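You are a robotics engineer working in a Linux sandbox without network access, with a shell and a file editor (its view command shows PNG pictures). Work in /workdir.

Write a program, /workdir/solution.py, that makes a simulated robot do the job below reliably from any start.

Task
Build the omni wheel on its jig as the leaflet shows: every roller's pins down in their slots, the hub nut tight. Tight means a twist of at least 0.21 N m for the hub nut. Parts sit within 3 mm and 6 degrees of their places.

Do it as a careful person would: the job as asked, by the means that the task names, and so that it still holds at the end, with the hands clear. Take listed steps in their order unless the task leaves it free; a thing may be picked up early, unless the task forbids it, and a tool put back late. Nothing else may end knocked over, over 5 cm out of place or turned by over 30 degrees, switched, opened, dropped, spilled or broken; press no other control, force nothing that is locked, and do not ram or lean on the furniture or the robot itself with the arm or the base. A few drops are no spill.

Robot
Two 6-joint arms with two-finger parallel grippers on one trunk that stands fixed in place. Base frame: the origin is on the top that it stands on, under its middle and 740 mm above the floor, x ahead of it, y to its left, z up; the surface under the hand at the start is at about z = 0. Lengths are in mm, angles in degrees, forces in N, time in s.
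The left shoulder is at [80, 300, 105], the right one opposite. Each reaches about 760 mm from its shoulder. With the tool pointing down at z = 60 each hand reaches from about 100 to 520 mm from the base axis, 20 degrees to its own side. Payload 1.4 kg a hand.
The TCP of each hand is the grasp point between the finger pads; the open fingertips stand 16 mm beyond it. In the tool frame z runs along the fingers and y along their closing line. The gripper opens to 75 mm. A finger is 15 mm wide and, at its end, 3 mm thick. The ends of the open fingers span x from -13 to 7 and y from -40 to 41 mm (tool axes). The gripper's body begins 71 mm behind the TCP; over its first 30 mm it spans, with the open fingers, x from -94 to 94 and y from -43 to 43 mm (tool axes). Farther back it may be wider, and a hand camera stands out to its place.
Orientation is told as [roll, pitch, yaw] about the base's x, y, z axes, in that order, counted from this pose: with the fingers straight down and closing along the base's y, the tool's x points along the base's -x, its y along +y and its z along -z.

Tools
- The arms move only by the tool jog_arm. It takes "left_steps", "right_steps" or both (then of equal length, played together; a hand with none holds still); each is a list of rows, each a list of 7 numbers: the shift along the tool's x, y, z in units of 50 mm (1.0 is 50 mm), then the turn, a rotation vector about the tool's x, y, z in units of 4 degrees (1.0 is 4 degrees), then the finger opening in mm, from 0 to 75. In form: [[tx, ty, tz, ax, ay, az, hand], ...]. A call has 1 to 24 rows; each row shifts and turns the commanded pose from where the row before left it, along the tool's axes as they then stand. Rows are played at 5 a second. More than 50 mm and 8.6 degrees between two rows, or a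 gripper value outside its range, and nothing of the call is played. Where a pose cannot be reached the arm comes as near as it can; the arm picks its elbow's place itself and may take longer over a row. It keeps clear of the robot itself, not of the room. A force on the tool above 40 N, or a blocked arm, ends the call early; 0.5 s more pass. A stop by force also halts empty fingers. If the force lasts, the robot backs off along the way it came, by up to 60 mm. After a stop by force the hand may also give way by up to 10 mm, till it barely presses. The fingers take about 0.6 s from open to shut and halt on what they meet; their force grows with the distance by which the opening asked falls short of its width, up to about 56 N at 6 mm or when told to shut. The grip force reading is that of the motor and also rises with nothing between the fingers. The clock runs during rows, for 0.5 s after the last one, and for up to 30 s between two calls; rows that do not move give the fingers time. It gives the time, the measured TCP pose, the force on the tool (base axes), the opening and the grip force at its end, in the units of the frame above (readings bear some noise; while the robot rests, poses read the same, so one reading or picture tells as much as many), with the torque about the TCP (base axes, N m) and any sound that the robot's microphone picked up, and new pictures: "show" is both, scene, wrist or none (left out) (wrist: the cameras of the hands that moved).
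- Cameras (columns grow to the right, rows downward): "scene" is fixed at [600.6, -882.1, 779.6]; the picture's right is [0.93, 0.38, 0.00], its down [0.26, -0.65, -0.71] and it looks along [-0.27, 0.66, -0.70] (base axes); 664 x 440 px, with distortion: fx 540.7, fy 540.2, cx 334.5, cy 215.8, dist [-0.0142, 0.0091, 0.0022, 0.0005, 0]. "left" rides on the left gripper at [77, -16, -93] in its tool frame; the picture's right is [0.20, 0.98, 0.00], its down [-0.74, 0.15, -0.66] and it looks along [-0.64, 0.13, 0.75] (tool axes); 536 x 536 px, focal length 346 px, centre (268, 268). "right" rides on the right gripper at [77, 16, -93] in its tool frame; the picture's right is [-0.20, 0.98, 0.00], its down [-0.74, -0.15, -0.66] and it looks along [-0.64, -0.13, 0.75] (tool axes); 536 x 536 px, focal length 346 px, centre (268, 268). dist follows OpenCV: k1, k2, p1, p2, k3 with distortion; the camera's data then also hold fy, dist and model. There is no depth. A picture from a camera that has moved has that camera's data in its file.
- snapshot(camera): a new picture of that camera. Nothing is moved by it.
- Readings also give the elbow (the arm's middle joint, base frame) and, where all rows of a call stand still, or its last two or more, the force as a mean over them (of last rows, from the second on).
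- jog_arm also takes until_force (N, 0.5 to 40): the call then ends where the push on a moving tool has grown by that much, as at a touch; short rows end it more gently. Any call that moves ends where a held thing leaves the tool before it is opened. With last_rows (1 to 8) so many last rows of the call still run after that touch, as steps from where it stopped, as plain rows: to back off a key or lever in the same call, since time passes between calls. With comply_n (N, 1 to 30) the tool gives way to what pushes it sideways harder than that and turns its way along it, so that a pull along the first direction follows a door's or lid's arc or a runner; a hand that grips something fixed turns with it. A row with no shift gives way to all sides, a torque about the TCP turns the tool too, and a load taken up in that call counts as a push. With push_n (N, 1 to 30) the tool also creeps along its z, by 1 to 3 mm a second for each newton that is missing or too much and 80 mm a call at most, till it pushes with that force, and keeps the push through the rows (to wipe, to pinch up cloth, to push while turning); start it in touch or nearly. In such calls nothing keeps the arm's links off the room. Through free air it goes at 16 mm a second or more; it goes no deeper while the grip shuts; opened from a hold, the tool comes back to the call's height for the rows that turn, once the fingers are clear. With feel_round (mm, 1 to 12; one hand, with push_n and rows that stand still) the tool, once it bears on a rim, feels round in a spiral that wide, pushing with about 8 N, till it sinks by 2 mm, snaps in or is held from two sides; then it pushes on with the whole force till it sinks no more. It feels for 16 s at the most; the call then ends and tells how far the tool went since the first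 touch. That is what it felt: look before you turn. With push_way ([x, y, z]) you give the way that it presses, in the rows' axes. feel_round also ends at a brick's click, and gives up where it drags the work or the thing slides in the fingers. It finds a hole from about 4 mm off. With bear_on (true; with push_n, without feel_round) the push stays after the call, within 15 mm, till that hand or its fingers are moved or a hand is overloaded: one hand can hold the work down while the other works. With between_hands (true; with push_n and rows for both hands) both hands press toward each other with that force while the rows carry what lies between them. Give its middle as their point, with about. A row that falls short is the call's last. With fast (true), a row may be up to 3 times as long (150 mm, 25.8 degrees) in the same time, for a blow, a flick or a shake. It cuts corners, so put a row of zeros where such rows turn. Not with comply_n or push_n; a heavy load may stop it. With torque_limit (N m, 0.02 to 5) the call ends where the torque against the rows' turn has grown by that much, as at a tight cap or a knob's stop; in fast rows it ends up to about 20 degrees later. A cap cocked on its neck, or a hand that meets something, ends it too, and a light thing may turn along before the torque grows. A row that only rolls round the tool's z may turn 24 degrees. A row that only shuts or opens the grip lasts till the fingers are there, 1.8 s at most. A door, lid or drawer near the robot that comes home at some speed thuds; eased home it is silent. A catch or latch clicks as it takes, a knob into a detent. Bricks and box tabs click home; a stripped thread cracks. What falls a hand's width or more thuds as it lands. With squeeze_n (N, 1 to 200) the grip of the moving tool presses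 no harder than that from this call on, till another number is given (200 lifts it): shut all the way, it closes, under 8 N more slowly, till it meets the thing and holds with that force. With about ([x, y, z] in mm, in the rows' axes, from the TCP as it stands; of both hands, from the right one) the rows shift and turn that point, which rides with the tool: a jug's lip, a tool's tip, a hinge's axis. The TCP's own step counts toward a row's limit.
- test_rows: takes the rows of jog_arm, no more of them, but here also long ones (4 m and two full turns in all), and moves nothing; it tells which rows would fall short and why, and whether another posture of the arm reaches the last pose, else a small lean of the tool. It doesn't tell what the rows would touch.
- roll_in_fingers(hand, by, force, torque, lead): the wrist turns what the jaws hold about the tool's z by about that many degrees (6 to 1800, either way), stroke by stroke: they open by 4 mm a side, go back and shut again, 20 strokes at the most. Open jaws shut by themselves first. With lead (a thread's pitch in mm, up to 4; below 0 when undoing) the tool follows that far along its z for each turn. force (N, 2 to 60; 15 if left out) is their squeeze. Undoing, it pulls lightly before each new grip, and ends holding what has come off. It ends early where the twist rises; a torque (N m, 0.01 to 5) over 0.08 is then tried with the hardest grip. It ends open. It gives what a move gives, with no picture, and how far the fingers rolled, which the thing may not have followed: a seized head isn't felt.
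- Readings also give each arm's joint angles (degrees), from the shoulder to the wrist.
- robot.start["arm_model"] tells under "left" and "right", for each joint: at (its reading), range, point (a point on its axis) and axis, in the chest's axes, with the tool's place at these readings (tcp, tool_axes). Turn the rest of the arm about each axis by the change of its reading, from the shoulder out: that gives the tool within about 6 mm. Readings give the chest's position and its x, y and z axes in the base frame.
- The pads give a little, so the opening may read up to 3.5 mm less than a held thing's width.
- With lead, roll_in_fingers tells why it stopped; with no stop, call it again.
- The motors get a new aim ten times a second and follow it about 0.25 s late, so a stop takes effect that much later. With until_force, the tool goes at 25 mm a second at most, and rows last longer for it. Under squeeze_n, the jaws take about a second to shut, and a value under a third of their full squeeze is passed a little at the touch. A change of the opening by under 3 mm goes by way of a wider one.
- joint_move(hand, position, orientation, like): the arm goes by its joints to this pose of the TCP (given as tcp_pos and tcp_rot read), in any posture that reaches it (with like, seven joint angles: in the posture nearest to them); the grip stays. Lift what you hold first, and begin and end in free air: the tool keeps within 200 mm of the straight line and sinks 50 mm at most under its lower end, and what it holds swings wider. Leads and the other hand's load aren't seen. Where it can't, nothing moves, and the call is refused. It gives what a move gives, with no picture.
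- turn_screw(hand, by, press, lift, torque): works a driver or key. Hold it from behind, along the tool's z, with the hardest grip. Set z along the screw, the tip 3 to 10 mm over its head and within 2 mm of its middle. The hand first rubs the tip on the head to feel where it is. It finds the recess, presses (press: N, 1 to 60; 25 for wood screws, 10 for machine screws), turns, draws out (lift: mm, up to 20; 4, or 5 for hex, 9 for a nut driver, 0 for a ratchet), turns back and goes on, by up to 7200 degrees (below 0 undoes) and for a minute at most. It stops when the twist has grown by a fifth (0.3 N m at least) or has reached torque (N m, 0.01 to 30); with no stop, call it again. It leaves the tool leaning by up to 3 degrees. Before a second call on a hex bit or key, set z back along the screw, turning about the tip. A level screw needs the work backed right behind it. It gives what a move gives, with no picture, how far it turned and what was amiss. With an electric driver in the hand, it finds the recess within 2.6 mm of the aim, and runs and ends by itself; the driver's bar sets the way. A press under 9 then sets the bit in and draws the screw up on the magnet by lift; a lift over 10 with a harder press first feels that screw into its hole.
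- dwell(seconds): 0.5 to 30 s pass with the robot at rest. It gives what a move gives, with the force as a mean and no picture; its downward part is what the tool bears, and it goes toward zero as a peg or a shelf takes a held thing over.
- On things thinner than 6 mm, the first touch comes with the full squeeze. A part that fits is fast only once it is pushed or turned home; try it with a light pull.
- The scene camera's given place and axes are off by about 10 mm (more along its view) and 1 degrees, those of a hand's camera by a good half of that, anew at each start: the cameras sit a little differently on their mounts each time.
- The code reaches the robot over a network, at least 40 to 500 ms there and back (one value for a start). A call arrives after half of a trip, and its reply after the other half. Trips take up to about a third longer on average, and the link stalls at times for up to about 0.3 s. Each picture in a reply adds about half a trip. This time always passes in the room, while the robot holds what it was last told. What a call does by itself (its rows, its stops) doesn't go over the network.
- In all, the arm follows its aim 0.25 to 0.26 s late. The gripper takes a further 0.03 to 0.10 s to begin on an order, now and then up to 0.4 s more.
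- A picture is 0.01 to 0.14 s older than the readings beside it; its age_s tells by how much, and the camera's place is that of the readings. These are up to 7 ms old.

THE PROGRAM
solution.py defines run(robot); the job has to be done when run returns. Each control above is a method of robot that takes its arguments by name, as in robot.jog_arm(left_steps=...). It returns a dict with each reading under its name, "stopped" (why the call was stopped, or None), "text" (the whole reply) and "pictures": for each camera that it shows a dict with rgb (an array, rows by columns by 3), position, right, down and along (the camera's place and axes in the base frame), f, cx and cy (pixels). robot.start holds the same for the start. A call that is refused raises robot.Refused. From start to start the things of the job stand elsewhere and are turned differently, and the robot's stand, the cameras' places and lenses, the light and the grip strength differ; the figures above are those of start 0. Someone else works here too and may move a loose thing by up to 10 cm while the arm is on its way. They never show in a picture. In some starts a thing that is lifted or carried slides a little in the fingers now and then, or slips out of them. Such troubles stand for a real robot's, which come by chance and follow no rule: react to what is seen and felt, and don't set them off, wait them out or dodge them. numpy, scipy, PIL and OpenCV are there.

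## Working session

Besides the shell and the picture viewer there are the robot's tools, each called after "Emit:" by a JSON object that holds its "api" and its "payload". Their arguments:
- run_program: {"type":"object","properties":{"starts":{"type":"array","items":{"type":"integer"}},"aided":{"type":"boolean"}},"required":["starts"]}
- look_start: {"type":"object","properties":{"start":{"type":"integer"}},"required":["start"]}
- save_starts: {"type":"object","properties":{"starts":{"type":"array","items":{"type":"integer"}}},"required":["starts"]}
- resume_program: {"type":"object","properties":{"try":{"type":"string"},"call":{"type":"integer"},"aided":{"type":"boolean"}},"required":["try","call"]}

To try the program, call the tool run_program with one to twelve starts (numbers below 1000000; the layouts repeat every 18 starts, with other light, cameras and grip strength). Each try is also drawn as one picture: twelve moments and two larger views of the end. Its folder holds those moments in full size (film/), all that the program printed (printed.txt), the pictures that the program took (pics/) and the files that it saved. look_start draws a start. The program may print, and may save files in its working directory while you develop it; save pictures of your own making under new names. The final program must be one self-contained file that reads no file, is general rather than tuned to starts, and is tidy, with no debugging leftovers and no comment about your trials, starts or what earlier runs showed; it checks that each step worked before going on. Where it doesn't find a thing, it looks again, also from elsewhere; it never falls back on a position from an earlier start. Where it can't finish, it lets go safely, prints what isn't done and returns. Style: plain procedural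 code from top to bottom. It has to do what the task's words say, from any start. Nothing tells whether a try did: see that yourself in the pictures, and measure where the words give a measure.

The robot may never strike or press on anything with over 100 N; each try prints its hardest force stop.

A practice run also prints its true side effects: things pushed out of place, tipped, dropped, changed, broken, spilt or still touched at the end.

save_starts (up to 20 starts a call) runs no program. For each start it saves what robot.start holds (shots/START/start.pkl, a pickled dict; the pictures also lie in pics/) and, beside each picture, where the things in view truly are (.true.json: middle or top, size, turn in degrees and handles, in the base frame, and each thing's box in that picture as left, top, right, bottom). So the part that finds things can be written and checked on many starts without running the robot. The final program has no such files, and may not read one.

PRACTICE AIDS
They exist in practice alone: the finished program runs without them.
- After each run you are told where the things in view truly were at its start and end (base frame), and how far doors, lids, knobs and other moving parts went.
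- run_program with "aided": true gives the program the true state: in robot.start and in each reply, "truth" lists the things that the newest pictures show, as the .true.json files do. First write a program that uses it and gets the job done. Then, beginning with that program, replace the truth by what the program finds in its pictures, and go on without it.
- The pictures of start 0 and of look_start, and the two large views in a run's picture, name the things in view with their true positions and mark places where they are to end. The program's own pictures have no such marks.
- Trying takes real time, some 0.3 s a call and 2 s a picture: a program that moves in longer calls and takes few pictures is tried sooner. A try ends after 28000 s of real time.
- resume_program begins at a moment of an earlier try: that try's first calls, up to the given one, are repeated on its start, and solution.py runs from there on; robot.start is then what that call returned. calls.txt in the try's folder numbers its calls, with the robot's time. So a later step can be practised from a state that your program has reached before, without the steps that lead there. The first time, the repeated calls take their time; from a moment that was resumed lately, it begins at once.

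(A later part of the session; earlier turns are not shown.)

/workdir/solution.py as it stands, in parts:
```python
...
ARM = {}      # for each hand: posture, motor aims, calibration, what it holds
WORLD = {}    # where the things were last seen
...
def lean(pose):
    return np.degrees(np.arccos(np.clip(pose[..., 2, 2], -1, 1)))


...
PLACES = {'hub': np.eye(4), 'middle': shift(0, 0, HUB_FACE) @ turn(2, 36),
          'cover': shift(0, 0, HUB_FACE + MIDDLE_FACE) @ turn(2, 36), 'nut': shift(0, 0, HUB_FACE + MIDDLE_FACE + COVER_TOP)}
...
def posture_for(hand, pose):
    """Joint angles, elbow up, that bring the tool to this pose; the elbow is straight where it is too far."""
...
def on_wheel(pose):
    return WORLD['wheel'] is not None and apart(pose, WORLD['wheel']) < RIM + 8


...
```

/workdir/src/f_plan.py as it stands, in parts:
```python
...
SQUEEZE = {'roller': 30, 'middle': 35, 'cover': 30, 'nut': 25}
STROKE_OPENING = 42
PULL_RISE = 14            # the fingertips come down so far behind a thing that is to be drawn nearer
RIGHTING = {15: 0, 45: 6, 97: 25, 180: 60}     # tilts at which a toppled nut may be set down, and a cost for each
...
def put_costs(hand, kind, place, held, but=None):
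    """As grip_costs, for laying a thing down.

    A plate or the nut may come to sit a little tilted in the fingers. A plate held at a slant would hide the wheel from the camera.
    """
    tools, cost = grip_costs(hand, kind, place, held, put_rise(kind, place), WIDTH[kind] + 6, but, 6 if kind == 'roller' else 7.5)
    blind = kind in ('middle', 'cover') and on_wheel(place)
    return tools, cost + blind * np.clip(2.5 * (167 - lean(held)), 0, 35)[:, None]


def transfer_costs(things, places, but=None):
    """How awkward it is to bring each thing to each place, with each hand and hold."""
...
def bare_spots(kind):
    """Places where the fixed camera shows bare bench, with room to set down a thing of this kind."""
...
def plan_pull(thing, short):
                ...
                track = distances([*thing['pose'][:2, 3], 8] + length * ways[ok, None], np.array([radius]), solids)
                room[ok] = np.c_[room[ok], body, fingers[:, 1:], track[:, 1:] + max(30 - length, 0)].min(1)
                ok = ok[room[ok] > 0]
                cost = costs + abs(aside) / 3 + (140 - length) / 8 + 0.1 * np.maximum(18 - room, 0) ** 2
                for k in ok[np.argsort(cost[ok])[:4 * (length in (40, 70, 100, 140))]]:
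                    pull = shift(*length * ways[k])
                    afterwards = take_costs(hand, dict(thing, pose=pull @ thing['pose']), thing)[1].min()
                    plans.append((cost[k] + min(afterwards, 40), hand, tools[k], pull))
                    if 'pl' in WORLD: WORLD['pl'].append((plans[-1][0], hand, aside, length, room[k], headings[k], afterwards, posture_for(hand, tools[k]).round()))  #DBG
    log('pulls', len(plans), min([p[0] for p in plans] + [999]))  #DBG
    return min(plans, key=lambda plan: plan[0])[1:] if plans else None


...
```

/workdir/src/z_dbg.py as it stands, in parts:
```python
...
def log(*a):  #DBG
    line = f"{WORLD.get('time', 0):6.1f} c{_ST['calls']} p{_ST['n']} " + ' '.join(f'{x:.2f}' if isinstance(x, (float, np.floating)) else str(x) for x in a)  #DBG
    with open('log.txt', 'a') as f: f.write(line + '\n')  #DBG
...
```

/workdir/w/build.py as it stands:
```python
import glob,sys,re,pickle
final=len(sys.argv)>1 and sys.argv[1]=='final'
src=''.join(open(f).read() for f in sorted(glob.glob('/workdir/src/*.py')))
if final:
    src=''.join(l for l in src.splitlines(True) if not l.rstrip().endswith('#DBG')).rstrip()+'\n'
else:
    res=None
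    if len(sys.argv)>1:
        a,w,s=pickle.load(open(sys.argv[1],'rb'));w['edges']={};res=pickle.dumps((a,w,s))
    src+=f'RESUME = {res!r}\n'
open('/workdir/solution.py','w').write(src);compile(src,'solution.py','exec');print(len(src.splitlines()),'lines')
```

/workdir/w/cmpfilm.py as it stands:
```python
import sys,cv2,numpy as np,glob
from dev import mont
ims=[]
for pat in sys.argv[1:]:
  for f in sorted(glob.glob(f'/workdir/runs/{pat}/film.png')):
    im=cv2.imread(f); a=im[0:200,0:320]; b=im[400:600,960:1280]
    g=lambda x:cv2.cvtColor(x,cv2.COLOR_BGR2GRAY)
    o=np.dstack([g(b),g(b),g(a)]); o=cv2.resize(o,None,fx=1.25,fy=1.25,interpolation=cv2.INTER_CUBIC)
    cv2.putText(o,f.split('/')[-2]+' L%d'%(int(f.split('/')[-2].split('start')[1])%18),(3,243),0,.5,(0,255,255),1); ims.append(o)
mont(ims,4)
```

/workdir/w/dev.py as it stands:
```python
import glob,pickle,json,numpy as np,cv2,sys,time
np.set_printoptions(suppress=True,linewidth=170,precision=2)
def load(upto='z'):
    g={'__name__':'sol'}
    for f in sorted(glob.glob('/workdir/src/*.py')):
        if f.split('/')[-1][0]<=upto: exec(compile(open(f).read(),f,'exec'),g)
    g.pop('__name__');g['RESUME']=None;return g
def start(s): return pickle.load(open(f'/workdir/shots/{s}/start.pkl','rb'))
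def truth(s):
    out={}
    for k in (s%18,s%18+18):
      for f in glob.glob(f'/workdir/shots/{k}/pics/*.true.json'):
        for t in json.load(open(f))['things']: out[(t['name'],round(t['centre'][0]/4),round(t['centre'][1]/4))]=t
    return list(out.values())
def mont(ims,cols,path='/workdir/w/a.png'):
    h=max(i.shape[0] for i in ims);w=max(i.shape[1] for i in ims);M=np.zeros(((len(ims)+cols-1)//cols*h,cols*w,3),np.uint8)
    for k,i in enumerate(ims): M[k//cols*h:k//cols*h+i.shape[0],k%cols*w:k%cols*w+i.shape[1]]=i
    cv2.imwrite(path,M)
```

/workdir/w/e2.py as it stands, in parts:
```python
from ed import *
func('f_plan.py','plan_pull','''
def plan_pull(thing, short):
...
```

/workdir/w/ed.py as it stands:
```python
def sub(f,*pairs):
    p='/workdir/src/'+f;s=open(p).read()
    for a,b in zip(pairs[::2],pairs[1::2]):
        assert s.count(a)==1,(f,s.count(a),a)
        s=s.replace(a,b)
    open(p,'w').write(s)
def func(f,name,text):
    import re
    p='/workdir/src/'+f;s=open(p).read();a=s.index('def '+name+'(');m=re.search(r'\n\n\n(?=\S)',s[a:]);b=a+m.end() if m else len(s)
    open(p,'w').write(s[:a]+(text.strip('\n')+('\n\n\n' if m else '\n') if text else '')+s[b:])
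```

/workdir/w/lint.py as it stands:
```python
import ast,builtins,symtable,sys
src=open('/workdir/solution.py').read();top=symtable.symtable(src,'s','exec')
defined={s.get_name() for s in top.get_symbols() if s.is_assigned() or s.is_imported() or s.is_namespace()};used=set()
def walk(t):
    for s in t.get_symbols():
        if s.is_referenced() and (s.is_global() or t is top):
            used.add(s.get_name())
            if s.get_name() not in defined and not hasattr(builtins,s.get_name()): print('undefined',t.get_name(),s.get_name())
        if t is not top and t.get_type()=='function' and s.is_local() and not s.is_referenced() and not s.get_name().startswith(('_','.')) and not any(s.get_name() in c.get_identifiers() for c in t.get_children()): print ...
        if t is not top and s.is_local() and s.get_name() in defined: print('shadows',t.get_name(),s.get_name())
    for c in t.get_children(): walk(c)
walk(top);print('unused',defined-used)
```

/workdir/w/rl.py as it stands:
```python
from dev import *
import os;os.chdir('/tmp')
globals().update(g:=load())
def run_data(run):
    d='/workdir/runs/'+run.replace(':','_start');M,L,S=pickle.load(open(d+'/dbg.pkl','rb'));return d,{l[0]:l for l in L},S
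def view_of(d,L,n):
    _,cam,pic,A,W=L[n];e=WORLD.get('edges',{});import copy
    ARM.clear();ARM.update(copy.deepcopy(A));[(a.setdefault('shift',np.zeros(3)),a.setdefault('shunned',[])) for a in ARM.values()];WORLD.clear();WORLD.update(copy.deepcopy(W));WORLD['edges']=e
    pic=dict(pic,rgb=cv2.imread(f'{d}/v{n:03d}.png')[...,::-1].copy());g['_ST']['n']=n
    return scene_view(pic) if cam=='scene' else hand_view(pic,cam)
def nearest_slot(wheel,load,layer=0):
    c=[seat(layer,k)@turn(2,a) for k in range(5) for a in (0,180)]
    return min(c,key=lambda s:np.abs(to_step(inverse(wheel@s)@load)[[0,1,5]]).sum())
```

```bash
cd /workdir/w; python3 st1.py 047 2>&1 | cut -c1-220 | head -60; grep -hE " (leaflet|pulls|pulled|RELAY) " ../runs/047_start{195,213,231,249,267}/log.txt | cut -c1-130; python3 au1.py 047; python3 cmpfilm.py '047_start*'
```

```text
149 looks [6, 5, 5, 10, 5, 11, 5, 6, 6, 5, 6, 6, 6] p73:pulled p75:RELAY p78:left the p81:RELAY p93:left the p93:PUT ASIDE p102held[-1.6 -3.9 -1.6] p132slid[ 3.5 -0.5 -3.7] p166:STRAY
160 looks [10, 4, 6, 4, 6, 7, 4, 5, 6, 6, 8, 9, 5] p66:STRAY p153:not where p156held[-1.1 -3.2 -1. ] p172:pulled
163 looks [6, 6, 8, 9, 5, 9, 5, 5, 6, 5, 4, 8, 4] p79:RELAY p82held[ 2.6  2.6 -0.3] p83:left the
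164 looks [7, 4, 5, 6, 4, 9, 4, 5, 4, 9, 5, 8, 9] p64:RELAY p66:left the p66:not held p68:RELAY p71held[-3.4 -0.3 -1.6]
165 looks [6, 9, 6, 6, 4, 8, 5, 6, 5, 6, 18, 8, 5] p70:RELAY
167 looks [5, 5, 8, 6, 19, 12, 10, 10, 5, 7, 5, 7, 4] p34:not where p81:STRAY p88:pulled p90:RELAY p195slid[ 1.7  0.6 -2.4]
178 looks [4, 4, 6, 6, 9, 7, 7, 7, 5, 6, 7, 6, 7] p148:pulled
195 looks [8, 6, 5, 5, 4, 14, 5, 7, 7, 4, 10, 9, 8] p138:STRAY p160:pulled p166:pulled
213 looks [6, 9, 9, 7, 9, 14, 6, 6, 9, 6, 10, 6, 62, 8] p54held[-0.2  3.6 -0.2] p82slid[ 1.2 -0.4  5.7] p172:pulled p178:pulled p180:RELAY p183held[-5.1  3.8  1.6] p206slid[ 0.7  2.5 -0.5] p216slid[-3.1  4.3  4.5] p217sl
231 looks [4, 7, 7, 5, 10, 13, 6, 8, 7, 5, 6, 7, 51, 9] p46moved9 p161:pulled p167:pulled p169:RELAY p175slid[ 3.3 -0.6 -4.1] p207slid[-2.3 -1.6  3.2] p209slid[ 2.5  2.3 -2.8] p210slid[0.  2.5 0.3] p223slid[ 1.5  0.  -2.
249 looks [5, 9, 5, 8, 9, 11, 7, 6, 5, 9, 10, 8, 14] p167:pulled p173:pulled p175:RELAY p192slid[ 3.9 -1.6 -5.3]
267 looks [6, 6, 5, 6, 10, 8, 5, 9, 9, 7, 8, 6, 7] p45moved9 p160:pulled p166:pulled p168:RELAY
 723.8 c381 p156 leaflet 1.00 [-2.2 -0.4  0.0 -0.7 -1.3  1.7]
 723.8 c381 p156 pulls 54 88.78
 750.0 c391 p160 pulled [-40.0   1.9  -0.0] [ 1.3  8.6 -0.6 -1.5  0.1  0.1] 0.00 [0.0 0.9 0.3]
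 768.0 c397 p162 leaflet 1.00 [-1.3 -0.1  0.0 -0.9 -1.3 -0.1]
 768.0 c397 p162 pulls 14 102.44
 792.4 c407 p166 pulled [-40.0   0.6  -0.0] [ 3.1  8.8 -1.0 -1.8  0.2  0.7] 0.00 [-1.3  0.3  0.6]
 663.4 c404 p168 leaflet 1.00 [-9.4  2.3 -0.0 -2.1 -1.0  2.4]
 663.4 c404 p168 pulls 63 92.97
 683.0 c414 p172 pulled [-40.0   1.9  -0.0] [ 1.4  9.8 -1.2 -1.5 -0.1  0.3] 0.30 [0.8 0.9 1.1]
 698.4 c420 p174 leaflet 1.00 [ 0.8  0.5  0.0 -0.8 -1.1 -0.6]
 698.4 c420 p174 pulls 12 104.48
 720.5 c430 p178 pulled [-40.0   0.5  -0.0] [ 2.7  8.0 -2.3 -1.4  0.3  0.5] 0.30 [-0.8  0.1 -0.2]
 738.4 c436 p180 RELAY 25.06 [256.0  80.0   0.0]
 959.2 c586 p253 leaflet 1.00 [ 0.3 -0.5  0.0 -0.8 -1.1 -0.0]
 959.2 c586 p253 pulls 0 999
 959.2 c586 p253 pulls 23 145.10
 975.3 c595 p257 pulled [-49.5 -49.5  -0.0] [-1.4 -9.2  0.4  1.1 -0.2 -1.5] 0.40 [ 0.4 -0.7 -0.1]
 680.5 c380 p157 leaflet 1.00 [-6.6  2.7  0.0 -2.1 -0.9 -0.5]
 680.5 c380 p157 pulls 63 94.42
 701.6 c390 p161 pulled [-40.0   1.8  -0.0] [ 0.5  9.6 -0.6 -1.8 -0.2  0.3] 0.00 [0.7 1.0 1.0]
 717.6 c396 p163 leaflet 1.00 [ 0.8 -0.0  0.0 -0.9 -1.1 -0.7]
 717.6 c396 p163 pulls 10 108.90
 741.7 c406 p167 pulled [-40.0   0.5  -0.0] [ 3.0  8.9 -1.4 -1.7  0.2  0.3] 0.00 [-0.1  0.3  1.2]
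 761.0 c412 p169 RELAY 25.92 [256.0  80.0   0.0]
 964.8 c539 p231 leaflet 1.00 [ 0.1 -0.4  0.0 -0.8 -1.1  0.0]
 964.8 c539 p231 pulls 0 999
 964.8 c539 p231 pulls 1 111.31
 985.7 c548 p235 pulled [-30.8 -25.5  -0.0] [-2.3 -5.0  1.5  1.3 -0.2 -0.4] 0.00 [-1.1  0.5 -0.4]
 997.8 c553 p237 RELAY 25.30 [256.0  80.0   0.0]
 768.5 c388 p163 leaflet 1.00 [-8.6  3.6  0.0 -1.2 -1.2  1.2]
 768.5 c388 p163 pulls 68 92.18
 793.5 c398 p167 pulled [-40.0   1.8  -0.0] [ 2.0 10.6  0.2 -1.8  0.3  0.2] 0.00 [1.3 0.3 0.6]
 811.2 c404 p169 leaflet 1.00 [ 2.4 -0.9  0.0 -0.9 -1.1 -0.0]
 811.2 c404 p169 pulls 17 97.97
 836.9 c414 p173 pulled [-40.0   0.6  -0.0] [ 1.0  8.0 -1.4 -1.3  0.1  0.4] 0.00 [-0.6  0.1  0.2]
 856.2 c420 p175 RELAY 25.71 [256.0  80.0   0.0]
 639.0 c379 p156 leaflet 1.00 [ 1.8 -2.4  0.0 -0.9 -1.1 -1.0]
 639.0 c379 p156 pulls 50 91.16
 660.9 c389 p160 pulled [-40.0   1.8  -0.0] [ 2.3  9.4 -1.2 -1.5  0.0  0.3] 0.00 [-0.5  0.0  0.6]
 676.2 c395 p162 leaflet 1.00 [-0.3 -0.2  0.0 -0.8 -1.1  0.0]
 676.2 c395 p162 pulls 12 104.73
 698.2 c405 p166 pulled [-40.0   0.5  -0.0] [ 2.2  8.5 -2.0 -1.7  0.3  0.4] 0.00 [ 1.0 -0.3  0.3]
 716.2 c411 p168 RELAY 29.00 [220.0   8.0   0.0]
047_start149 5 err [-10.0  -2.0   1.0] | 31@88r[690, 27, 27] 31@87r[690, 27, 44] 32@89r[563, -33, 27]
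047_start160 16 err None | 40@167l[281, 266, 170] 41@166l[426, 90, 143] 58@212r[796, -271, 15]
047_start163 1 err [31.0 32.0 -1.0] | 51@185r[447, -332, 28] 52@184r[447, -332, 28] 52@186r[448, -332, 51]
047_start164 2 err None | 12@1r[285, -245, 180] 20@195r[340, -172, 18] 21@194r[340, -172, 18]
047_start165 3 err [ 8.0  6.0 -2.0] | 56@1r[293, -296, 179] 60@0l[389, 296, 170] 60@2l[3, 440, 159]
047_start167 5 err [ 2.0 -0.0  0.0] | 30@105r[562, -33, 26] 30@104r[688, 27, 26] 30@103r[688, 27, 43]
047_start178 16 err None | 56@178r[796, -269, 15] 58@179r[660, -299, 15] 60@0l[293, 297, 178]
047_start195 15 err [ 3.0 -1.0 -0.0] | 2@207l[700, 239, 17] 4@213l[690, 246, 20] 5@212l[690, 246, 20]
047_start213 15 err [ 4.0 -0.0 -0.0] | -8@300l[710, 245, 14] -5@301l[661, 196, 14] 0@299l[710, 245, 31]
047_start231 15 err [ 3.0 -1.0 -0.0] | -1@279l[698, 225, 15] -1@208l[700, 243, 18] 3@280l[703, 226, 48]
047_start249 15 err [ 3.0 -0.0  0.0] | 5@209l[700, 239, 18] 6@208l[740, 239, 18] 6@207l[740, 239, 35]
047_start267 15 err [ 4.0 -0.0  0.0] | 1@204l[700, 240, 18] 4@212l[689, 246, 20] 5@211l[689, 246, 20]
```

View /workdir/w/a.png

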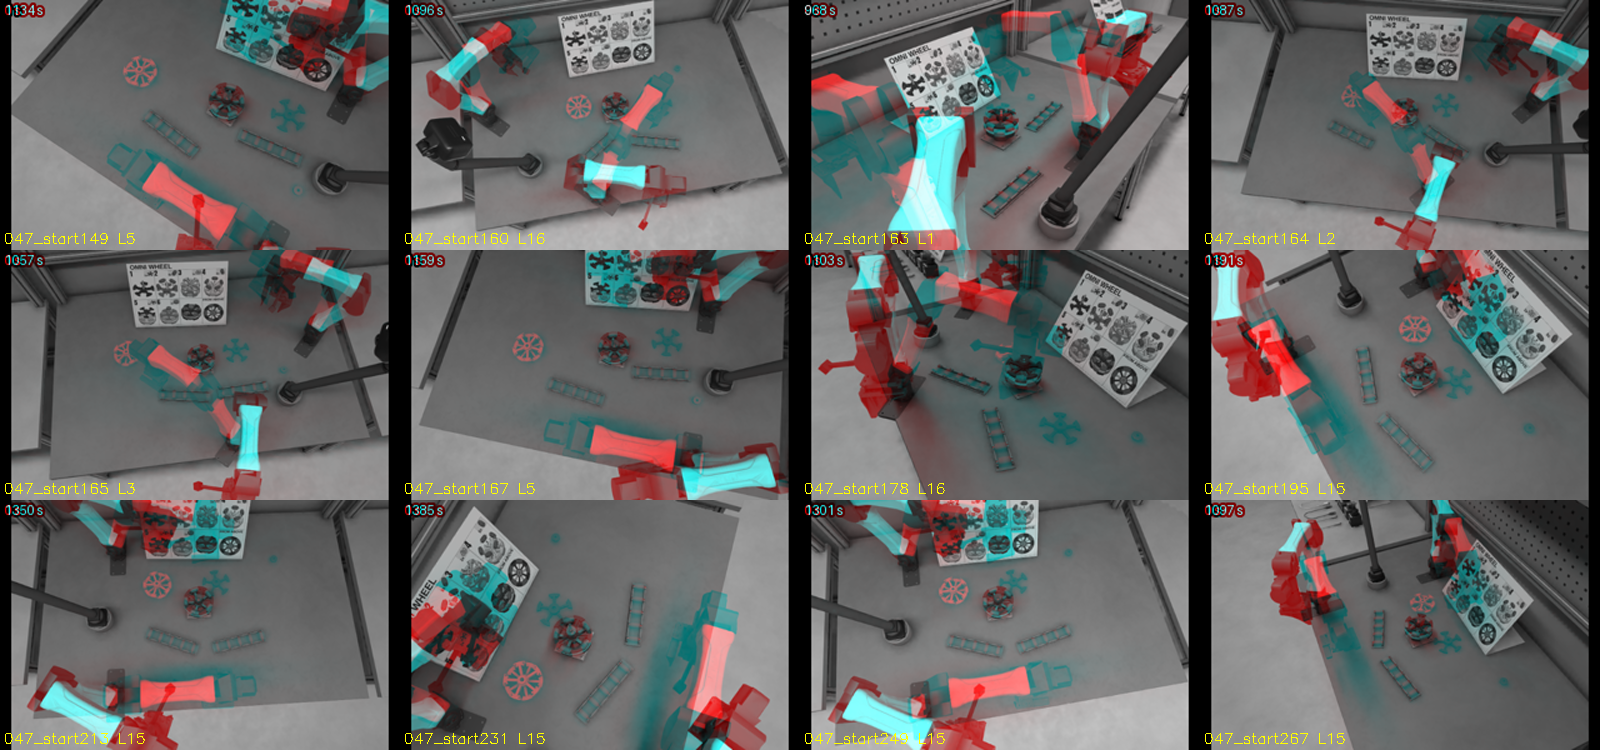

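```bash
cd /workdir; for s in 213 231 249; do echo == $s; awk '/RELAY 2[0-9]/{f=1} f' runs/047_start$s/log.txt | grep -vE "collar|regrip|turned| nut \[|nut None|twist" | awk '/ miss /{m++; if(m%7!=1) next} {print}' | cut -c1-170 | sed -n '1,/CHECKPOINT tighten/p' | grep -vE "sink|line up" | head -62; done
```

```text
== 213
 738.4 c436 p180 RELAY 25.06 [256.0  80.0   0.0]
 738.4 c436 p180 travel left [ -9.0  52.0  55.0  31.0 -14.0 -15.0] 3
 757.0 c445 p182 take settled [-0.6  0.4 -2.3  0.9 -0.1 -0.0] [ -7.6  60.3  47.3  29.0 -14.4 -13.5]
 760.8 c448 p183 held 29.30 [-5.1 -0.7  3.8 -0.1  1.6 -0.0]
 760.8 c448 p183 travel left [-37.0   3.0 108.0  22.0  -0.0  -0.0] 3
 764.9 c450 p184    miss [ 2.5  3.4 19.9 -0.3  1.7  0.2] held [11.4 -0.8 11.1] wheel [402.3  36.9   1.3  -0.3  -0.3  -0.7] [ 1.7 -1.3 -0.2] 29.30
 785.1 c464 p191    miss [ 0.6  0.1 18.9 -0.9  2.4  0.0] held [11.4 -0.7 11.1] wheel [402.4  37.8   0.6  -0.2  -0.2  -0.6] [0.0 0.2 0.1] 29.30
 801.8 c477 p198    miss [-0.1  0.3 21.8  0.1  0.1  0.0] held [11.7 -0.9 10.8] wheel [402.6  37.3   0.8  -0.3  -0.2  -0.6] [ 0.9 -0.2 -0.3] 29.30
 818.6 c490 p205    miss [-0.9 -0.3 20.7  0.1  0.8 -0.2] held [11.1 -0.6 11.6] wheel [403.4  38.3   1.0  -0.3  -0.2  -0.4] [-1.0  0.3 -0.8] 29.30
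 835.8 c503 p212    miss [ 0.0 -0.1 20.6  0.6  0.5 -0.1] held [11.2 -0.6 11.5] wheel [403.2  38.0   0.9  -0.3  -0.2  -0.4] [-0.2  0.6 -0.4] 29.30
 852.9 c516 p219    miss [-1.2  0.0 25.9  0.3 -0.3  0.1] held [10.8 -0.6 11.9] wheel [403.6  38.0   1.6  -0.3  -0.3  -0.5] [-1.1 -0.9 -0.8] 29.30
 871.3 c529 p226    miss [-0.7 -0.4 20.9 -0.4  1.7  0.1] held [13.4  2.0  8.6] wheel [403.5  38.3   1.3  -0.4  -0.2  -0.4] [-0.6  0.2 -1.3] 29.30
 892.3 c543 p233    miss [ 2.2 -0.0 14.9 -0.8  2.7 -0.1] held [15.7  0.2  6.2] wheel [403.3  38.3   0.8  -0.3  -0.2  -0.4] [-1.2 -0.7  0.1] 29.30
 909.5 c556 p240    miss [-1.2  1.9 22.3 -0.1  2.7  0.0] held [14.6  3.0  7.6] wheel [403.5  38.0   1.4  -0.4  -0.3  -0.4] [-0.6 -0.1 -0.4] 29.30
 923.7 c566 p245 SHUN left [-38.4   4.1 114.9  11.2  -1.6  -0.9]
 923.7 c566 p245 PUT ASIDE True
 925.6 c567 p245 SHUN left [ -8.2  59.4  50.8  23.4 -15.7 -13.0]
 925.6 c567 p245 SHUN left [ -8.2  59.4  50.8  23.4 -15.7 -13.0]
 925.6 c567 p245 SHUN left [ -8.2  59.4  50.8  23.4 -15.7 -13.0]
 925.6 c567 p245 SHUN left [ -8.2  59.4  50.8  23.4 -15.7 -13.0]
 925.6 c567 p245 SHUN left [ -8.2  59.4  50.8  23.4 -15.7 -13.0]
 925.6 c567 p245 SHUN left [ -8.2  59.4  50.8  23.4 -15.7 -13.0]
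 925.6 c567 p245 SHUN left [ -8.2  59.4  50.8  23.4 -15.7 -13.0]
 925.6 c567 p245 SHUN left [ -8.2  59.4  50.8  23.4 -15.7 -13.0]
 925.6 c567 p245 SHUN left [ -8.2  59.4  50.8  23.4 -15.7 -13.0]
 925.6 c567 p245 SHUN left [ -8.2  59.4  50.8  23.4 -15.7 -13.0]
 925.6 c567 p245 SHUN left [ -8.2  59.4  50.8  23.4 -15.7 -13.0]
 925.6 c567 p245 SHUN left [ -8.2  59.4  50.8  23.4 -15.7 -13.0]
 925.6 c567 p245 SHUN left [ -8.2  59.4  50.8  23.4 -15.7 -13.0]
 925.6 c567 p245 SHUN left [ -8.2  59.4  50.8  23.4 -15.7 -13.0]
 925.6 c567 p245 SHUN left [ -8.2  59.4  50.8  23.4 -15.7 -13.0]
 925.6 c567 p245 SHUN left [ -8.2  59.4  50.8  23.4 -15.7 -13.0]
 925.6 c567 p245 SHUN left [ -8.2  59.4  50.8  23.4 -15.7 -13.0]
 925.6 c567 p245 SHUN left [ -8.2  59.4  50.8  23.4 -15.7 -13.0]
 925.6 c567 p245 travel left [ -8.0  59.0  47.0  28.0 -16.0 -13.0] 3
 942.3 c578 p249 travel left [-27.0  21.0  76.0  75.0   1.0 -98.0] 2
 946.7 c580 p250 travel left [-37.0  31.0  51.0  82.0   0.0   0.0] 1
 951.4 c582 p251 CHECKPOINT nut cpu 106
 951.4 c582 p251 travel left [  -3.0   26.0   61.0   61.0    1.0 -106.0] 1
 956.9 c584 p252 PLAN nut 122.47 [705.3 243.9   3.5] 0
 956.9 c584 p252 travel left [  -5.0   10.0   78.0   68.0    2.0 -105.0] 1
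 959.2 c586 p253 leaflet 1.00 [ 0.3 -0.5  0.0 -0.8 -1.1 -0.0]
 959.2 c586 p253 pulls 0 999
 959.2 c586 p253 pulls 23 145.10
 959.2 c586 p253 travel left [ -15.0   56.0   53.0   36.0  -44.0 -110.0] 1
 970.5 c593 p256 hooked [ -1.9 -10.5  -3.9   1.2   0.3  -1.1] [ -12.0   61.5   51.0   29.0  -42.8 -107.2] [-2.2  0.9 -0.1]
 975.3 c595 p257 pulled [-49.5 -49.5  -0.0] [-1.4 -9.2  0.4  1.1 -0.2 -1.5] 0.40 [ 0.4 -0.7 -0.1]
 977.4 c596 p257 CHECKPOINT nut cpu 109
 977.4 c596 p257 travel left [  -5.0   38.0   52.0   66.0    2.0 -103.0] 1
 980.0 c598 p258 PLAN nut 8.41 [651.4 206.1   3.6] 0
 980.0 c598 p258 travel left [-9.0 49.0 54.0 42.0  2.0  3.0] 1
 990.5 c604 p260 take settled [-0.2  0.0 -0.0 -0.4  0.4 -0.0] [-8.5 56.5 48.9 40.0  2.4  2.6]
 994.6 c607 p261 held 28.40 [ 1.9  0.2 -1.0  0.6 -0.9  0.0]
 994.6 c607 p261 travel left [-37.0  12.0  91.0  43.0   0.0  -1.0] 3
1001.3 c611 p263    miss [-2.1  0.5 21.6  0.1  1.0  0.2] held [ 7.9  0.3 20.9] wheel [402.2  37.1   1.0  -0.3  -0.2  -0.9] [-0.3  0.6 -0.9] 28.40
1022.7 c626 p270 CHECKPOINT tighten cpu 112
== 231
 761.0 c412 p169 RELAY 25.92 [256.0  80.0   0.0]
 761.0 c412 p169 travel left [ -9.0  51.0  55.0  31.0 -14.0 -15.0] 3
 778.7 c420 p171 take settled [-1.1  1.0 -2.8  1.6  1.0  0.1] [ -7.9  61.4  44.5  31.8 -15.0 -13.4]
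 782.8 c423 p172 held 29.10 [ 1.8  0.1  1.2  0.3 -0.8  0.0]
 782.8 c423 p172 travel left [-38.0   4.0 106.0  27.0  -3.0  -3.0] 1
 786.6 c425 p173    miss [-0.6  0.1 17.9  0.8  0.8 -0.1] held [ 7.7  0.4 18.7] wheel [402.9  37.2   1.2  -0.3  -0.2   2.4] [ 0.3 -0.4 -0.2] 29.10
 809.1 c439 p180    miss [ 1.7  0.4 19.3  0.9  0.8  0.2] held [13.0  0.2 11.4] wheel [403.0  37.0   0.9  -0.3  -0.2   2.4] [-1.8  0.1 -0.8] 29.10
 826.3 c451 p187    miss [-1.7 -1.7 20.7  0.3  2.1  0.2] held [14.2 -2.7  9.8] wheel [402.6  37.0   1.1  -0.3  -0.1   2.3] [ 0.0  0.4 -0.4] 29.10
 845.9 c464 p194    miss [-0.6 -0.5 21.6  1.9  2.4 -0.1] held [14.2 -2.8  9.9] wheel [403.7  37.5   1.5  -0.4  -0.2   2.4] [-0.7  0.2 -0.8] 29.10
 864.4 c477 p201    miss [ 4.8  1.3 17.4 -0.1  1.1  0.1] held [13.2 -3.2 10.8] wheel [403.0  37.3   1.0  -0.3  -0.1   2.4] [ 0.0 -0.2 -0.1] 29.10
 882.8 c490 p208    miss [ 4.2 -3.6 20.6 -0.6  0.9  0.0] held [10.2 -7.7 14.7] wheel [403.3  37.5   1.5  -0.4  -0.2   2.5] [ 0.0 -0.4 -0.9] 29.10
 904.6 c504 p215    miss [ 1.7  0.1 18.9  0.7  0.4  0.3] held [13.3 -2.8 11.2] wheel [402.9  37.3   0.6  -0.3  -0.1   2.4] [-1.2  0.5  0.4] 29.10
 923.9 c517 p222    miss [ 1.9 -0.3 18.8  0.2  1.2  0.1] held [13.3 -2.8 11.0] wheel [403.2  37.9   0.7  -0.3  -0.1   2.5] [ 0.3 -0.6  0.5] 29.10
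 927.2 c519 p223 SHUN left [-38.4   3.0 116.1  10.5  -4.2  -2.8]
 927.2 c519 p223 PUT ASIDE True
 929.4 c520 p223 SHUN left [ -8.1  57.5  55.6  18.2 -17.1 -11.3]
 929.4 c520 p223 SHUN left [ -8.1  57.5  55.6  18.2 -17.1 -11.3]
 929.4 c520 p223 SHUN left [ -8.1  57.5  55.6  18.2 -17.1 -11.3]
 929.4 c520 p223 SHUN left [ -8.1  57.5  55.6  18.2 -17.1 -11.3]
 929.4 c520 p223 SHUN left [ -8.1  57.5  55.6  18.2 -17.1 -11.3]
 929.4 c520 p223 SHUN left [ -8.1  57.5  55.6  18.2 -17.1 -11.3]
 929.4 c520 p223 SHUN left [ -8.1  57.5  55.6  18.2 -17.1 -11.3]
 929.4 c520 p223 SHUN left [ -8.1  57.5  55.6  18.2 -17.1 -11.3]
 929.4 c520 p223 SHUN left [ -8.1  57.5  55.6  18.2 -17.1 -11.3]
 929.4 c520 p223 SHUN left [ -8.1  57.5  55.6  18.2 -17.1 -11.3]
 929.4 c520 p223 SHUN left [ -8.1  57.5  55.6  18.2 -17.1 -11.3]
 929.4 c520 p223 SHUN left [ -8.1  57.5  55.6  18.2 -17.1 -11.3]
 929.4 c520 p223 SHUN left [ -8.1  57.5  55.6  18.2 -17.1 -11.3]
 929.4 c520 p223 SHUN left [ -8.1  57.5  55.6  18.2 -17.1 -11.3]
 929.4 c520 p223 SHUN left [ -8.1  57.5  55.6  18.2 -17.1 -11.3]
 929.4 c520 p223 SHUN left [ -8.1  57.5  55.6  18.2 -17.1 -11.3]
 929.4 c520 p223 SHUN left [ -8.1  57.5  55.6  18.2 -17.1 -11.3]
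 929.4 c520 p223 SHUN left [ -8.1  57.5  55.6  18.2 -17.1 -11.3]
 929.4 c520 p223 travel left [ -8.0  57.0  52.0  22.0 -17.0 -11.0] 3
 946.4 c531 p227 travel left [-28.0  21.0  76.0  75.0   1.0 -98.0] 2
 951.4 c533 p228 travel left [-37.0  30.0  52.0  82.0   0.0   1.0] 1
 956.4 c535 p229 CHECKPOINT nut cpu 105
 956.4 c535 p229 travel left [  -3.0   27.0   60.0   62.0    1.0 -106.0] 1
 962.1 c537 p230 PLAN nut inf [711.4 249.9  -2.8] 0
 962.1 c537 p230 travel left [  -5.0    9.0   79.0   68.0    1.0 -105.0] 1
 964.8 c539 p231 leaflet 1.00 [ 0.1 -0.4  0.0 -0.8 -1.1  0.0]
 964.8 c539 p231 pulls 0 999
 964.8 c539 p231 pulls 1 111.31
 964.8 c539 p231 travel left [ -4.0  59.0  43.0  38.0 -13.0 -80.0] 3
 980.7 c546 p234 hooked [ 1.5 -2.4 -0.8  0.5  0.2 -0.2] [ -3.9  68.0  34.9  36.3 -12.7 -79.8] [ 2.0 -0.5 -0.3]
 985.7 c548 p235 pulled [-30.8 -25.5  -0.0] [-2.3 -5.0  1.5  1.3 -0.2 -0.4] 0.00 [-1.1  0.5 -0.4]
 988.2 c549 p235 CHECKPOINT nut cpu 109
 988.2 c549 p235 travel left [  -5.0   21.0   67.0   59.0    1.0 -106.0] 2
 992.8 c551 p236 PLAN nut 15.55 [692.7 243.3  -0.0] 0
 992.8 c551 p236 park left [  0.0 -28.0  90.0  68.0   0.0   0.0] True
 997.8 c553 p237 RELAY 25.30 [256.0  80.0   0.0]
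 997.8 c553 p237 travel left [-11.0  54.0  48.0  38.0 -24.0 -27.0] 3
1016.4 c561 p239 take settled [-0.8 -0.0  0.4 -0.4  1.4  0.0] [ -9.6  64.8  36.1  40.8 -22.6 -25.6]
1020.4 c564 p240 held 29.10 [ 1.7  0.2 -2.2  0.5 -1.7 -0.0]
1020.4 c564 p240 travel left [-32.0   7.0 101.0  32.0  17.0  19.0] 2
1040.4 c576 p246    miss [-1.2 -0.2 19.9 -0.9  0.6 -0.0] held [10.9  0.2 20.3] wheel [403.1  37.8   0.5  -0.1  -0.2   2.5] [ 0.3 -0.5  0.4] 29.10
1054.0 c585 p250 CHECKPOINT tighten cpu 116
== 249
 856.2 c420 p175 RELAY 25.71 [256.0  80.0   0.0]
 856.2 c420 p175 travel left [ -9.0  51.0  56.0  30.0 -14.0 -15.0] 3
 875.2 c428 p177 take settled [ 0.5 -0.3 -0.5  1.0  0.7 -0.0] [ -8.0  60.8  45.2  31.5 -14.6 -13.9]
 879.5 c431 p178 held 29.10 [ 2.0  0.0  1.6 -0.3 -1.4  0.0]
 879.5 c431 p178 travel left [-37.0   4.0 105.0  27.0   0.0   1.0] 2
 884.1 c433 p179    miss [-2.2  0.1 21.0  0.2  0.5  0.3] held [ 7.2  0.1 18.8] wheel [403.4  38.1   0.9  -0.4  -0.1  -2.0] [-1.5  0.7 -0.2] 29.10
 906.2 c446 p186    miss [-0.6  0.2 20.8  0.2 -0.4  0.1] held [ 7.3  0.1 18.7] wheel [402.3  37.3   0.6  -0.3  -0.1  -2.0] [ 0.3  0.1 -1.0] 29.10
 932.1 c461 p193 CHECKPOINT tighten cpu 91
```

```bash
cd /workdir/w; cat > ns.py <<'E'
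import glob,re,numpy as np,collections
st=collections.defaultdict(list); relays=[]
for f in sorted(glob.glob('/workdir/runs/0[34]*_start*/log.txt')):
    t=open(f).read()
    for seg in t.split('CHECKPOINT ')[1:]:
        if not seg.startswith('nut'): continue
        if ' held 2' not in seg: continue
        after=seg.split(' held 2',1)[1]
        m=re.search(r'travel \w+ \[([^\]]*)\]',after)
        if not m: continue
        q=np.array(m.group(1).split(),float); sl=np.degrees(np.arccos(-np.cos(np.radians(q[1]+q[2]+q[3]))*np.cos(np.radians(q[4]))))
        if 'line up' in after: st[int(sl//10*10)].append((after.count(' miss '),'PUT ASIDE' in after))
        elif 'RIGHTING' not in seg: relays.append((f.split('/')[-2],round(sl)))
for k in sorted(st): a=np.array(st[k]); print(k,len(a),'looks mean',a[:,0].mean().round(1),'max',a[:,0].max(),'aside',a[:,1].sum())
print(relays)
E
python3 ns.py
```

```text
0 13 looks mean 6.1 max 9 aside 0
10 6 looks mean 6.8 max 9 aside 0
20 9 looks mean 10.7 max 36 aside 0
30 4 looks mean 8.2 max 9 aside 0
40 9 looks mean 20.9 max 62 aside 2
[('035_start111', 3)]
```

```bash
cd /workdir/w; cp -r ../src src_bak_047; cat > e5.py <<'E'
from ed import *
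sub('f_plan.py','''    A plate or the nut may come to sit a little tilted in the fingers. A plate held at a slant would hide the wheel from the camera.
''','''    A plate or the nut may come to sit a little tilted in the fingers. Held at a slant over the wheel,
    a plate would hide it from the camera and the nut would slide in the fingers as it meets the shaft.
''','''    blind = kind in ('middle', 'cover') and on_wheel(place)
    return tools, cost + blind * np.clip(2.5 * (167 - lean(held)), 0, 35)[:, None]
''','''    too_slanted = 180 - lean(held) - MOST_SLANT[kind]
    return tools, cost + on_wheel(place) * np.clip(2.5 * too_slanted, 0, 35)[:, None]
''',"STROKE_OPENING = 42\n","MOST_SLANT = {'roller': 180, 'middle': 13, 'cover': 13, 'nut': 35}\nSTROKE_OPENING = 42\n",
"                    if 'pl' in WORLD: WORLD['pl'].append((plans[-1][0], hand, aside, length, room[k], headings[k], afterwards, posture_for(hand, tools[k]).round()))  #DBG\n","")
E
python3 e5.py; cat > lf7.py <<'E'
from rl import *
import re
for s in (195,213,231,249,267):
    t=open(f'/workdir/runs/047_start{s}/log.txt').read()
    seg=[x for x in t.split('CHECKPOINT ')[1:] if x.startswith('nut') and ' held 2' in x][0]
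    n=int(re.search(r' p(\d+) take nut',seg).group(1)); nh=int(re.search(r' p(\d+) held 2',seg).group(1))
    d,L,S=run_data(f'047:{s}')
    ns=max(k for k in L if k<n and L[k][1]=='scene'); sc=view_of(d,L,ns)
    view_of(d,L,n); WORLD['scene']=sc
    th=[x for x in WORLD['loose'] if x['kind']=='nut'][0]; th['failed']=0
    slot=WORLD['wheel']@PLACES['nut']
    direct=transfer_costs([th],[slot],th).min(); places=bare_spots('nut')
    first=transfer_costs([th],places,th)[0]; second=transfer_costs([dict(th,pose=p) for p in places],[slot],th)[:,0]
    total=first.min((1,2))+second.min((1,2)); k=total.argmin()
    view_of(d,L,nh+1); held=ARM['left']['held']
    print(s,th['pose'][:2,3],'direct',direct.round(),'relay',total.min().round(),places[k][:2,3],'second',second[k].min().round(),'| actual hold put cost',[put_costs('left','nut',places[j],held['pose'][None])[1].min().round() for j in np.argsort(total)[:3]])
E
python3 lf7.py; cd ..; python3 w/build.py final; python3 w/lint.py | grep -vE "^shadows|^unused local"; grep -nE "DBG|log\(|sketch|checkpoint|open\(|pickle" solution.py; python3 -c "import solution"; md5sum solution.py; diff <(cat w/final_045.py) solution.py
```

```text
195 [700.4 243.7] direct 39.0 relay 21.0 [ 112.0 -100.0] second 4.0 | actual hold put cost [np.float64(4.0), np.float64(4.0), np.float64(4.0)]
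213 [700.3 245.1] direct 39.0 relay 21.0 [256.0  80.0] second 4.0 | actual hold put cost [np.float64(inf), np.float64(inf), np.float64(inf)]
231 [699.7 245.4] direct 40.0 relay 22.0 [256.0  80.0] second 4.0 | actual hold put cost [np.float64(10.0), np.float64(10.0), np.float64(10.0)]
249 [698.5 244.7] direct 40.0 relay 22.0 [256.0  80.0] second 4.0 | actual hold put cost [np.float64(13.0), np.float64(13.0), np.float64(13.0)]
267 [698.8 247.4] direct 43.0 relay 25.0 [220.0   8.0] second 4.0 | actual hold put cost [np.float64(11.0), np.float64(11.0), np.float64(11.0)]
2178 lines
unused {'run'}
a027b3f4be879760131a71f0f71c85fd  solution.py
1184a1185,1204
> def fit_leaflet(view):
>     """The leaflet's pose from its front edge and the feet of its sides against the bench, or None."""
>     corners = np.array([[210, 56, 110], [210, 0, 0], [-210, 0, 0], [-210, 56, 110.0]])
>     points = np.vstack([np.linspace(a, b, 42)[2:-2] for a, b in zip(corners, corners[1:])])
>     edges = points, np.repeat(unit(np.diff(corners, axis=0)), 38, 0)
>     paper = cv2.GaussianBlur(100 - 100 * view['bench'], (0, 0), 1)
>     pose, share = fit(view, paper, lambda _: edges, WORLD['leaflet'], [15, 15, 1.5, 0.4, 0.4, 2], (60, 40, 20, 10, 5, 3))
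>     return level(pose, 0) if share > 0.65 else None
> 
> 
> def check_leaflet(robot, place):
>     """Measures the leaflet from close by if a hand has to pass one of its corners to get to this place."""
>     for side in (-1, 1):
>         if apart(WORLD['leaflet'] @ shift(210 * side, 0, 0), place) < 200:
>             view = look_at(robot, nearer_hands(place[:3, 3])[0], (WORLD['leaflet'] @ [160 * side, -25, 0, 1])[:3], 280)
>             pose = None if view is None else fit_leaflet(view)
>             if pose is not None:
>                 WORLD['leaflet'] = pose
> 
> 
1396a1417
> MOST_SLANT = {'roller': 180, 'middle': 13, 'cover': 13, 'nut': 35}
1397a1419
> PULL_RISE = 14            # the fingertips come down so far behind a thing that is to be drawn nearer
1442a1465,1469
> def stations_at(hand, tools, rise):
>     """Postures for these poses of the tool, for the tool so far above them, and for it drawn back along its fingers."""
>     return posture_for(hand, np.array([tools, shift(0, 0, rise) @ tools, tools @ shift(0, 0, -28)]))
> 
> 
1452c1479
<     stations = posture_for(hand, np.array([tools[ok], shift(0, 0, rise) @ tools[ok], tools[ok] @ shift(0, 0, -28)]))
---
>     stations = stations_at(hand, tools[ok], rise)
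1454c1481
<     ok[ok], postures, room = room > 1, stations[0][room > 1], room[room > 1]
---
>     ok[ok], (postures, _, drawn_back), room = room > 1, stations[:, room > 1], room[room > 1]
1457a1485
>         body = np.minimum(body, distances(*arm_spheres(hand, drawn_back), leaflet_solids())[:, 1:].min(1) + 3)
1511c1539,1540
<     A plate or the nut may come to sit a little tilted in the fingers. A plate held at a slant would hide the wheel from the camera.
---
>     A plate or the nut may come to sit a little tilted in the fingers. Held at a slant over the wheel,
>     a plate would hide it from the camera and the nut would slide in the fingers as it meets the shaft.
1514,1515c1543,1544
<     blind = kind in ('middle', 'cover') and on_wheel(place)
<     return tools, cost + blind * np.clip(2.5 * (167 - lean(held)), 0, 35)[:, None]
---
>     too_slanted = 180 - lean(held) - MOST_SLANT[kind]
>     return tools, cost + on_wheel(place) * np.clip(2.5 * too_slanted, 0, 35)[:, None]
1567c1596,1599
<     """The hand, the tool's pose and the shift that draw a far thing nearer, or None. The arm may fall so far short."""
---
>     """The hand, the tool's pose and the shift that draw a far thing nearer, or None. The arm may fall so far short.
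> 
>     Arm, fingers and thing need room all along the way, not just at its ends.
>     """
1571,1583c1603,1620
<         reached = shift(*-short * turn(2, headings)[:, :3, 0].T) @ tools
<         for aside, length in zip(*grid((0, -12, 12), (140, 100, 70, 40))):
<             pulls = shift(*-length * turn(2, headings + aside)[:, :3, 0].T)
<             stations = posture_for(hand, np.array([reached, pulls @ tools, shift(0, 0, 14) @ reached]))
<             ok = np.flatnonzero(slack(hand, stations).min(0) > 3)
<             if len(ok):
<                 body, fingers = (gap.reshape(2, len(ok), -1).min(0) for gap in gaps(hand, stations[:2, ok].reshape(-1, 6), 0, solids))
<                 tracks = [*thing['pose'][:2, 3], 8] + pulls[ok, None, :3, 3] * [[0.5], [1]]
<                 room = np.c_[body, fingers[:, 1:], distances(tracks, np.full(2, radius), solids)[:, 1:]].min(1)
<                 cost = costs[ok] + abs(aside) / 3 + (140 - length) / 8 + 0.1 * np.maximum(18 - room, 0) ** 2 + shunned(hand, stations[0, ok])
<                 for k in np.argsort(np.where(room > 0, cost, np.inf))[:min(4, np.sum(room > 0))]:
<                     afterwards = take_costs(hand, dict(thing, pose=pulls[ok[k]] @ thing['pose']), thing)[1].min()
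<                     plans.append((cost[k] + min(afterwards, 40), hand, tools[ok[k]], pulls[ok[k]]))
---
>         costs = costs + shunned(hand, posture_for(hand, tools))
>         for aside in (0, -12, 12, -24, 24):
>             ways, ok, room = -turn(2, headings + aside)[:, :3, 0], np.arange(len(tools)), np.full(len(tools), 60.0)
>             for length in range(0, 141, 10):
>                 stations = stations_at(hand, shift(*max(length, short) * ways[ok].T) @ tools[ok], PULL_RISE)[:2 if length else 3]
>                 reached = slack(hand, stations).min(0) > 3
>                 ok, stations = ok[reached], stations[:, reached]
>                 if not len(ok):
>                     break
>                 body, fingers = (gap.reshape(len(stations), len(ok), -1).min(0) for gap in gaps(hand, np.vstack(stations), 0, solids))
>                 track = distances([*thing['pose'][:2, 3], 8] + length * ways[ok, None], np.array([radius]), solids)
>                 room[ok] = np.c_[room[ok], body, fingers[:, 1:], track[:, 1:] + max(30 - length, 0)].min(1)
>                 ok = ok[room[ok] > 0]
>                 cost = costs + abs(aside) / 3 + (140 - length) / 8 + 0.1 * np.maximum(18 - room, 0) ** 2
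>                 for k in ok[np.argsort(cost[ok])[:4 * (length in (40, 70, 100, 140))]]:
>                     pull = shift(*length * ways[k])
>                     afterwards = take_costs(hand, dict(thing, pose=pull @ thing['pose']), thing)[1].min()
>                     plans.append((cost[k] + min(afterwards, 40), hand, tools[k], pull))
1732a1770
>     check_leaflet(robot, thing['pose'])
1738c1776
<     goal = approach(robot, hand, thing, tool, 1, 20, 14)
---
>     goal = approach(robot, hand, thing, tool, 1, 20, PULL_RISE)
1741c1779
<     move(robot, hand, shift(0, 0, 14) @ goal)
---
>     move(robot, hand, shift(0, 0, PULL_RISE) @ goal)
```

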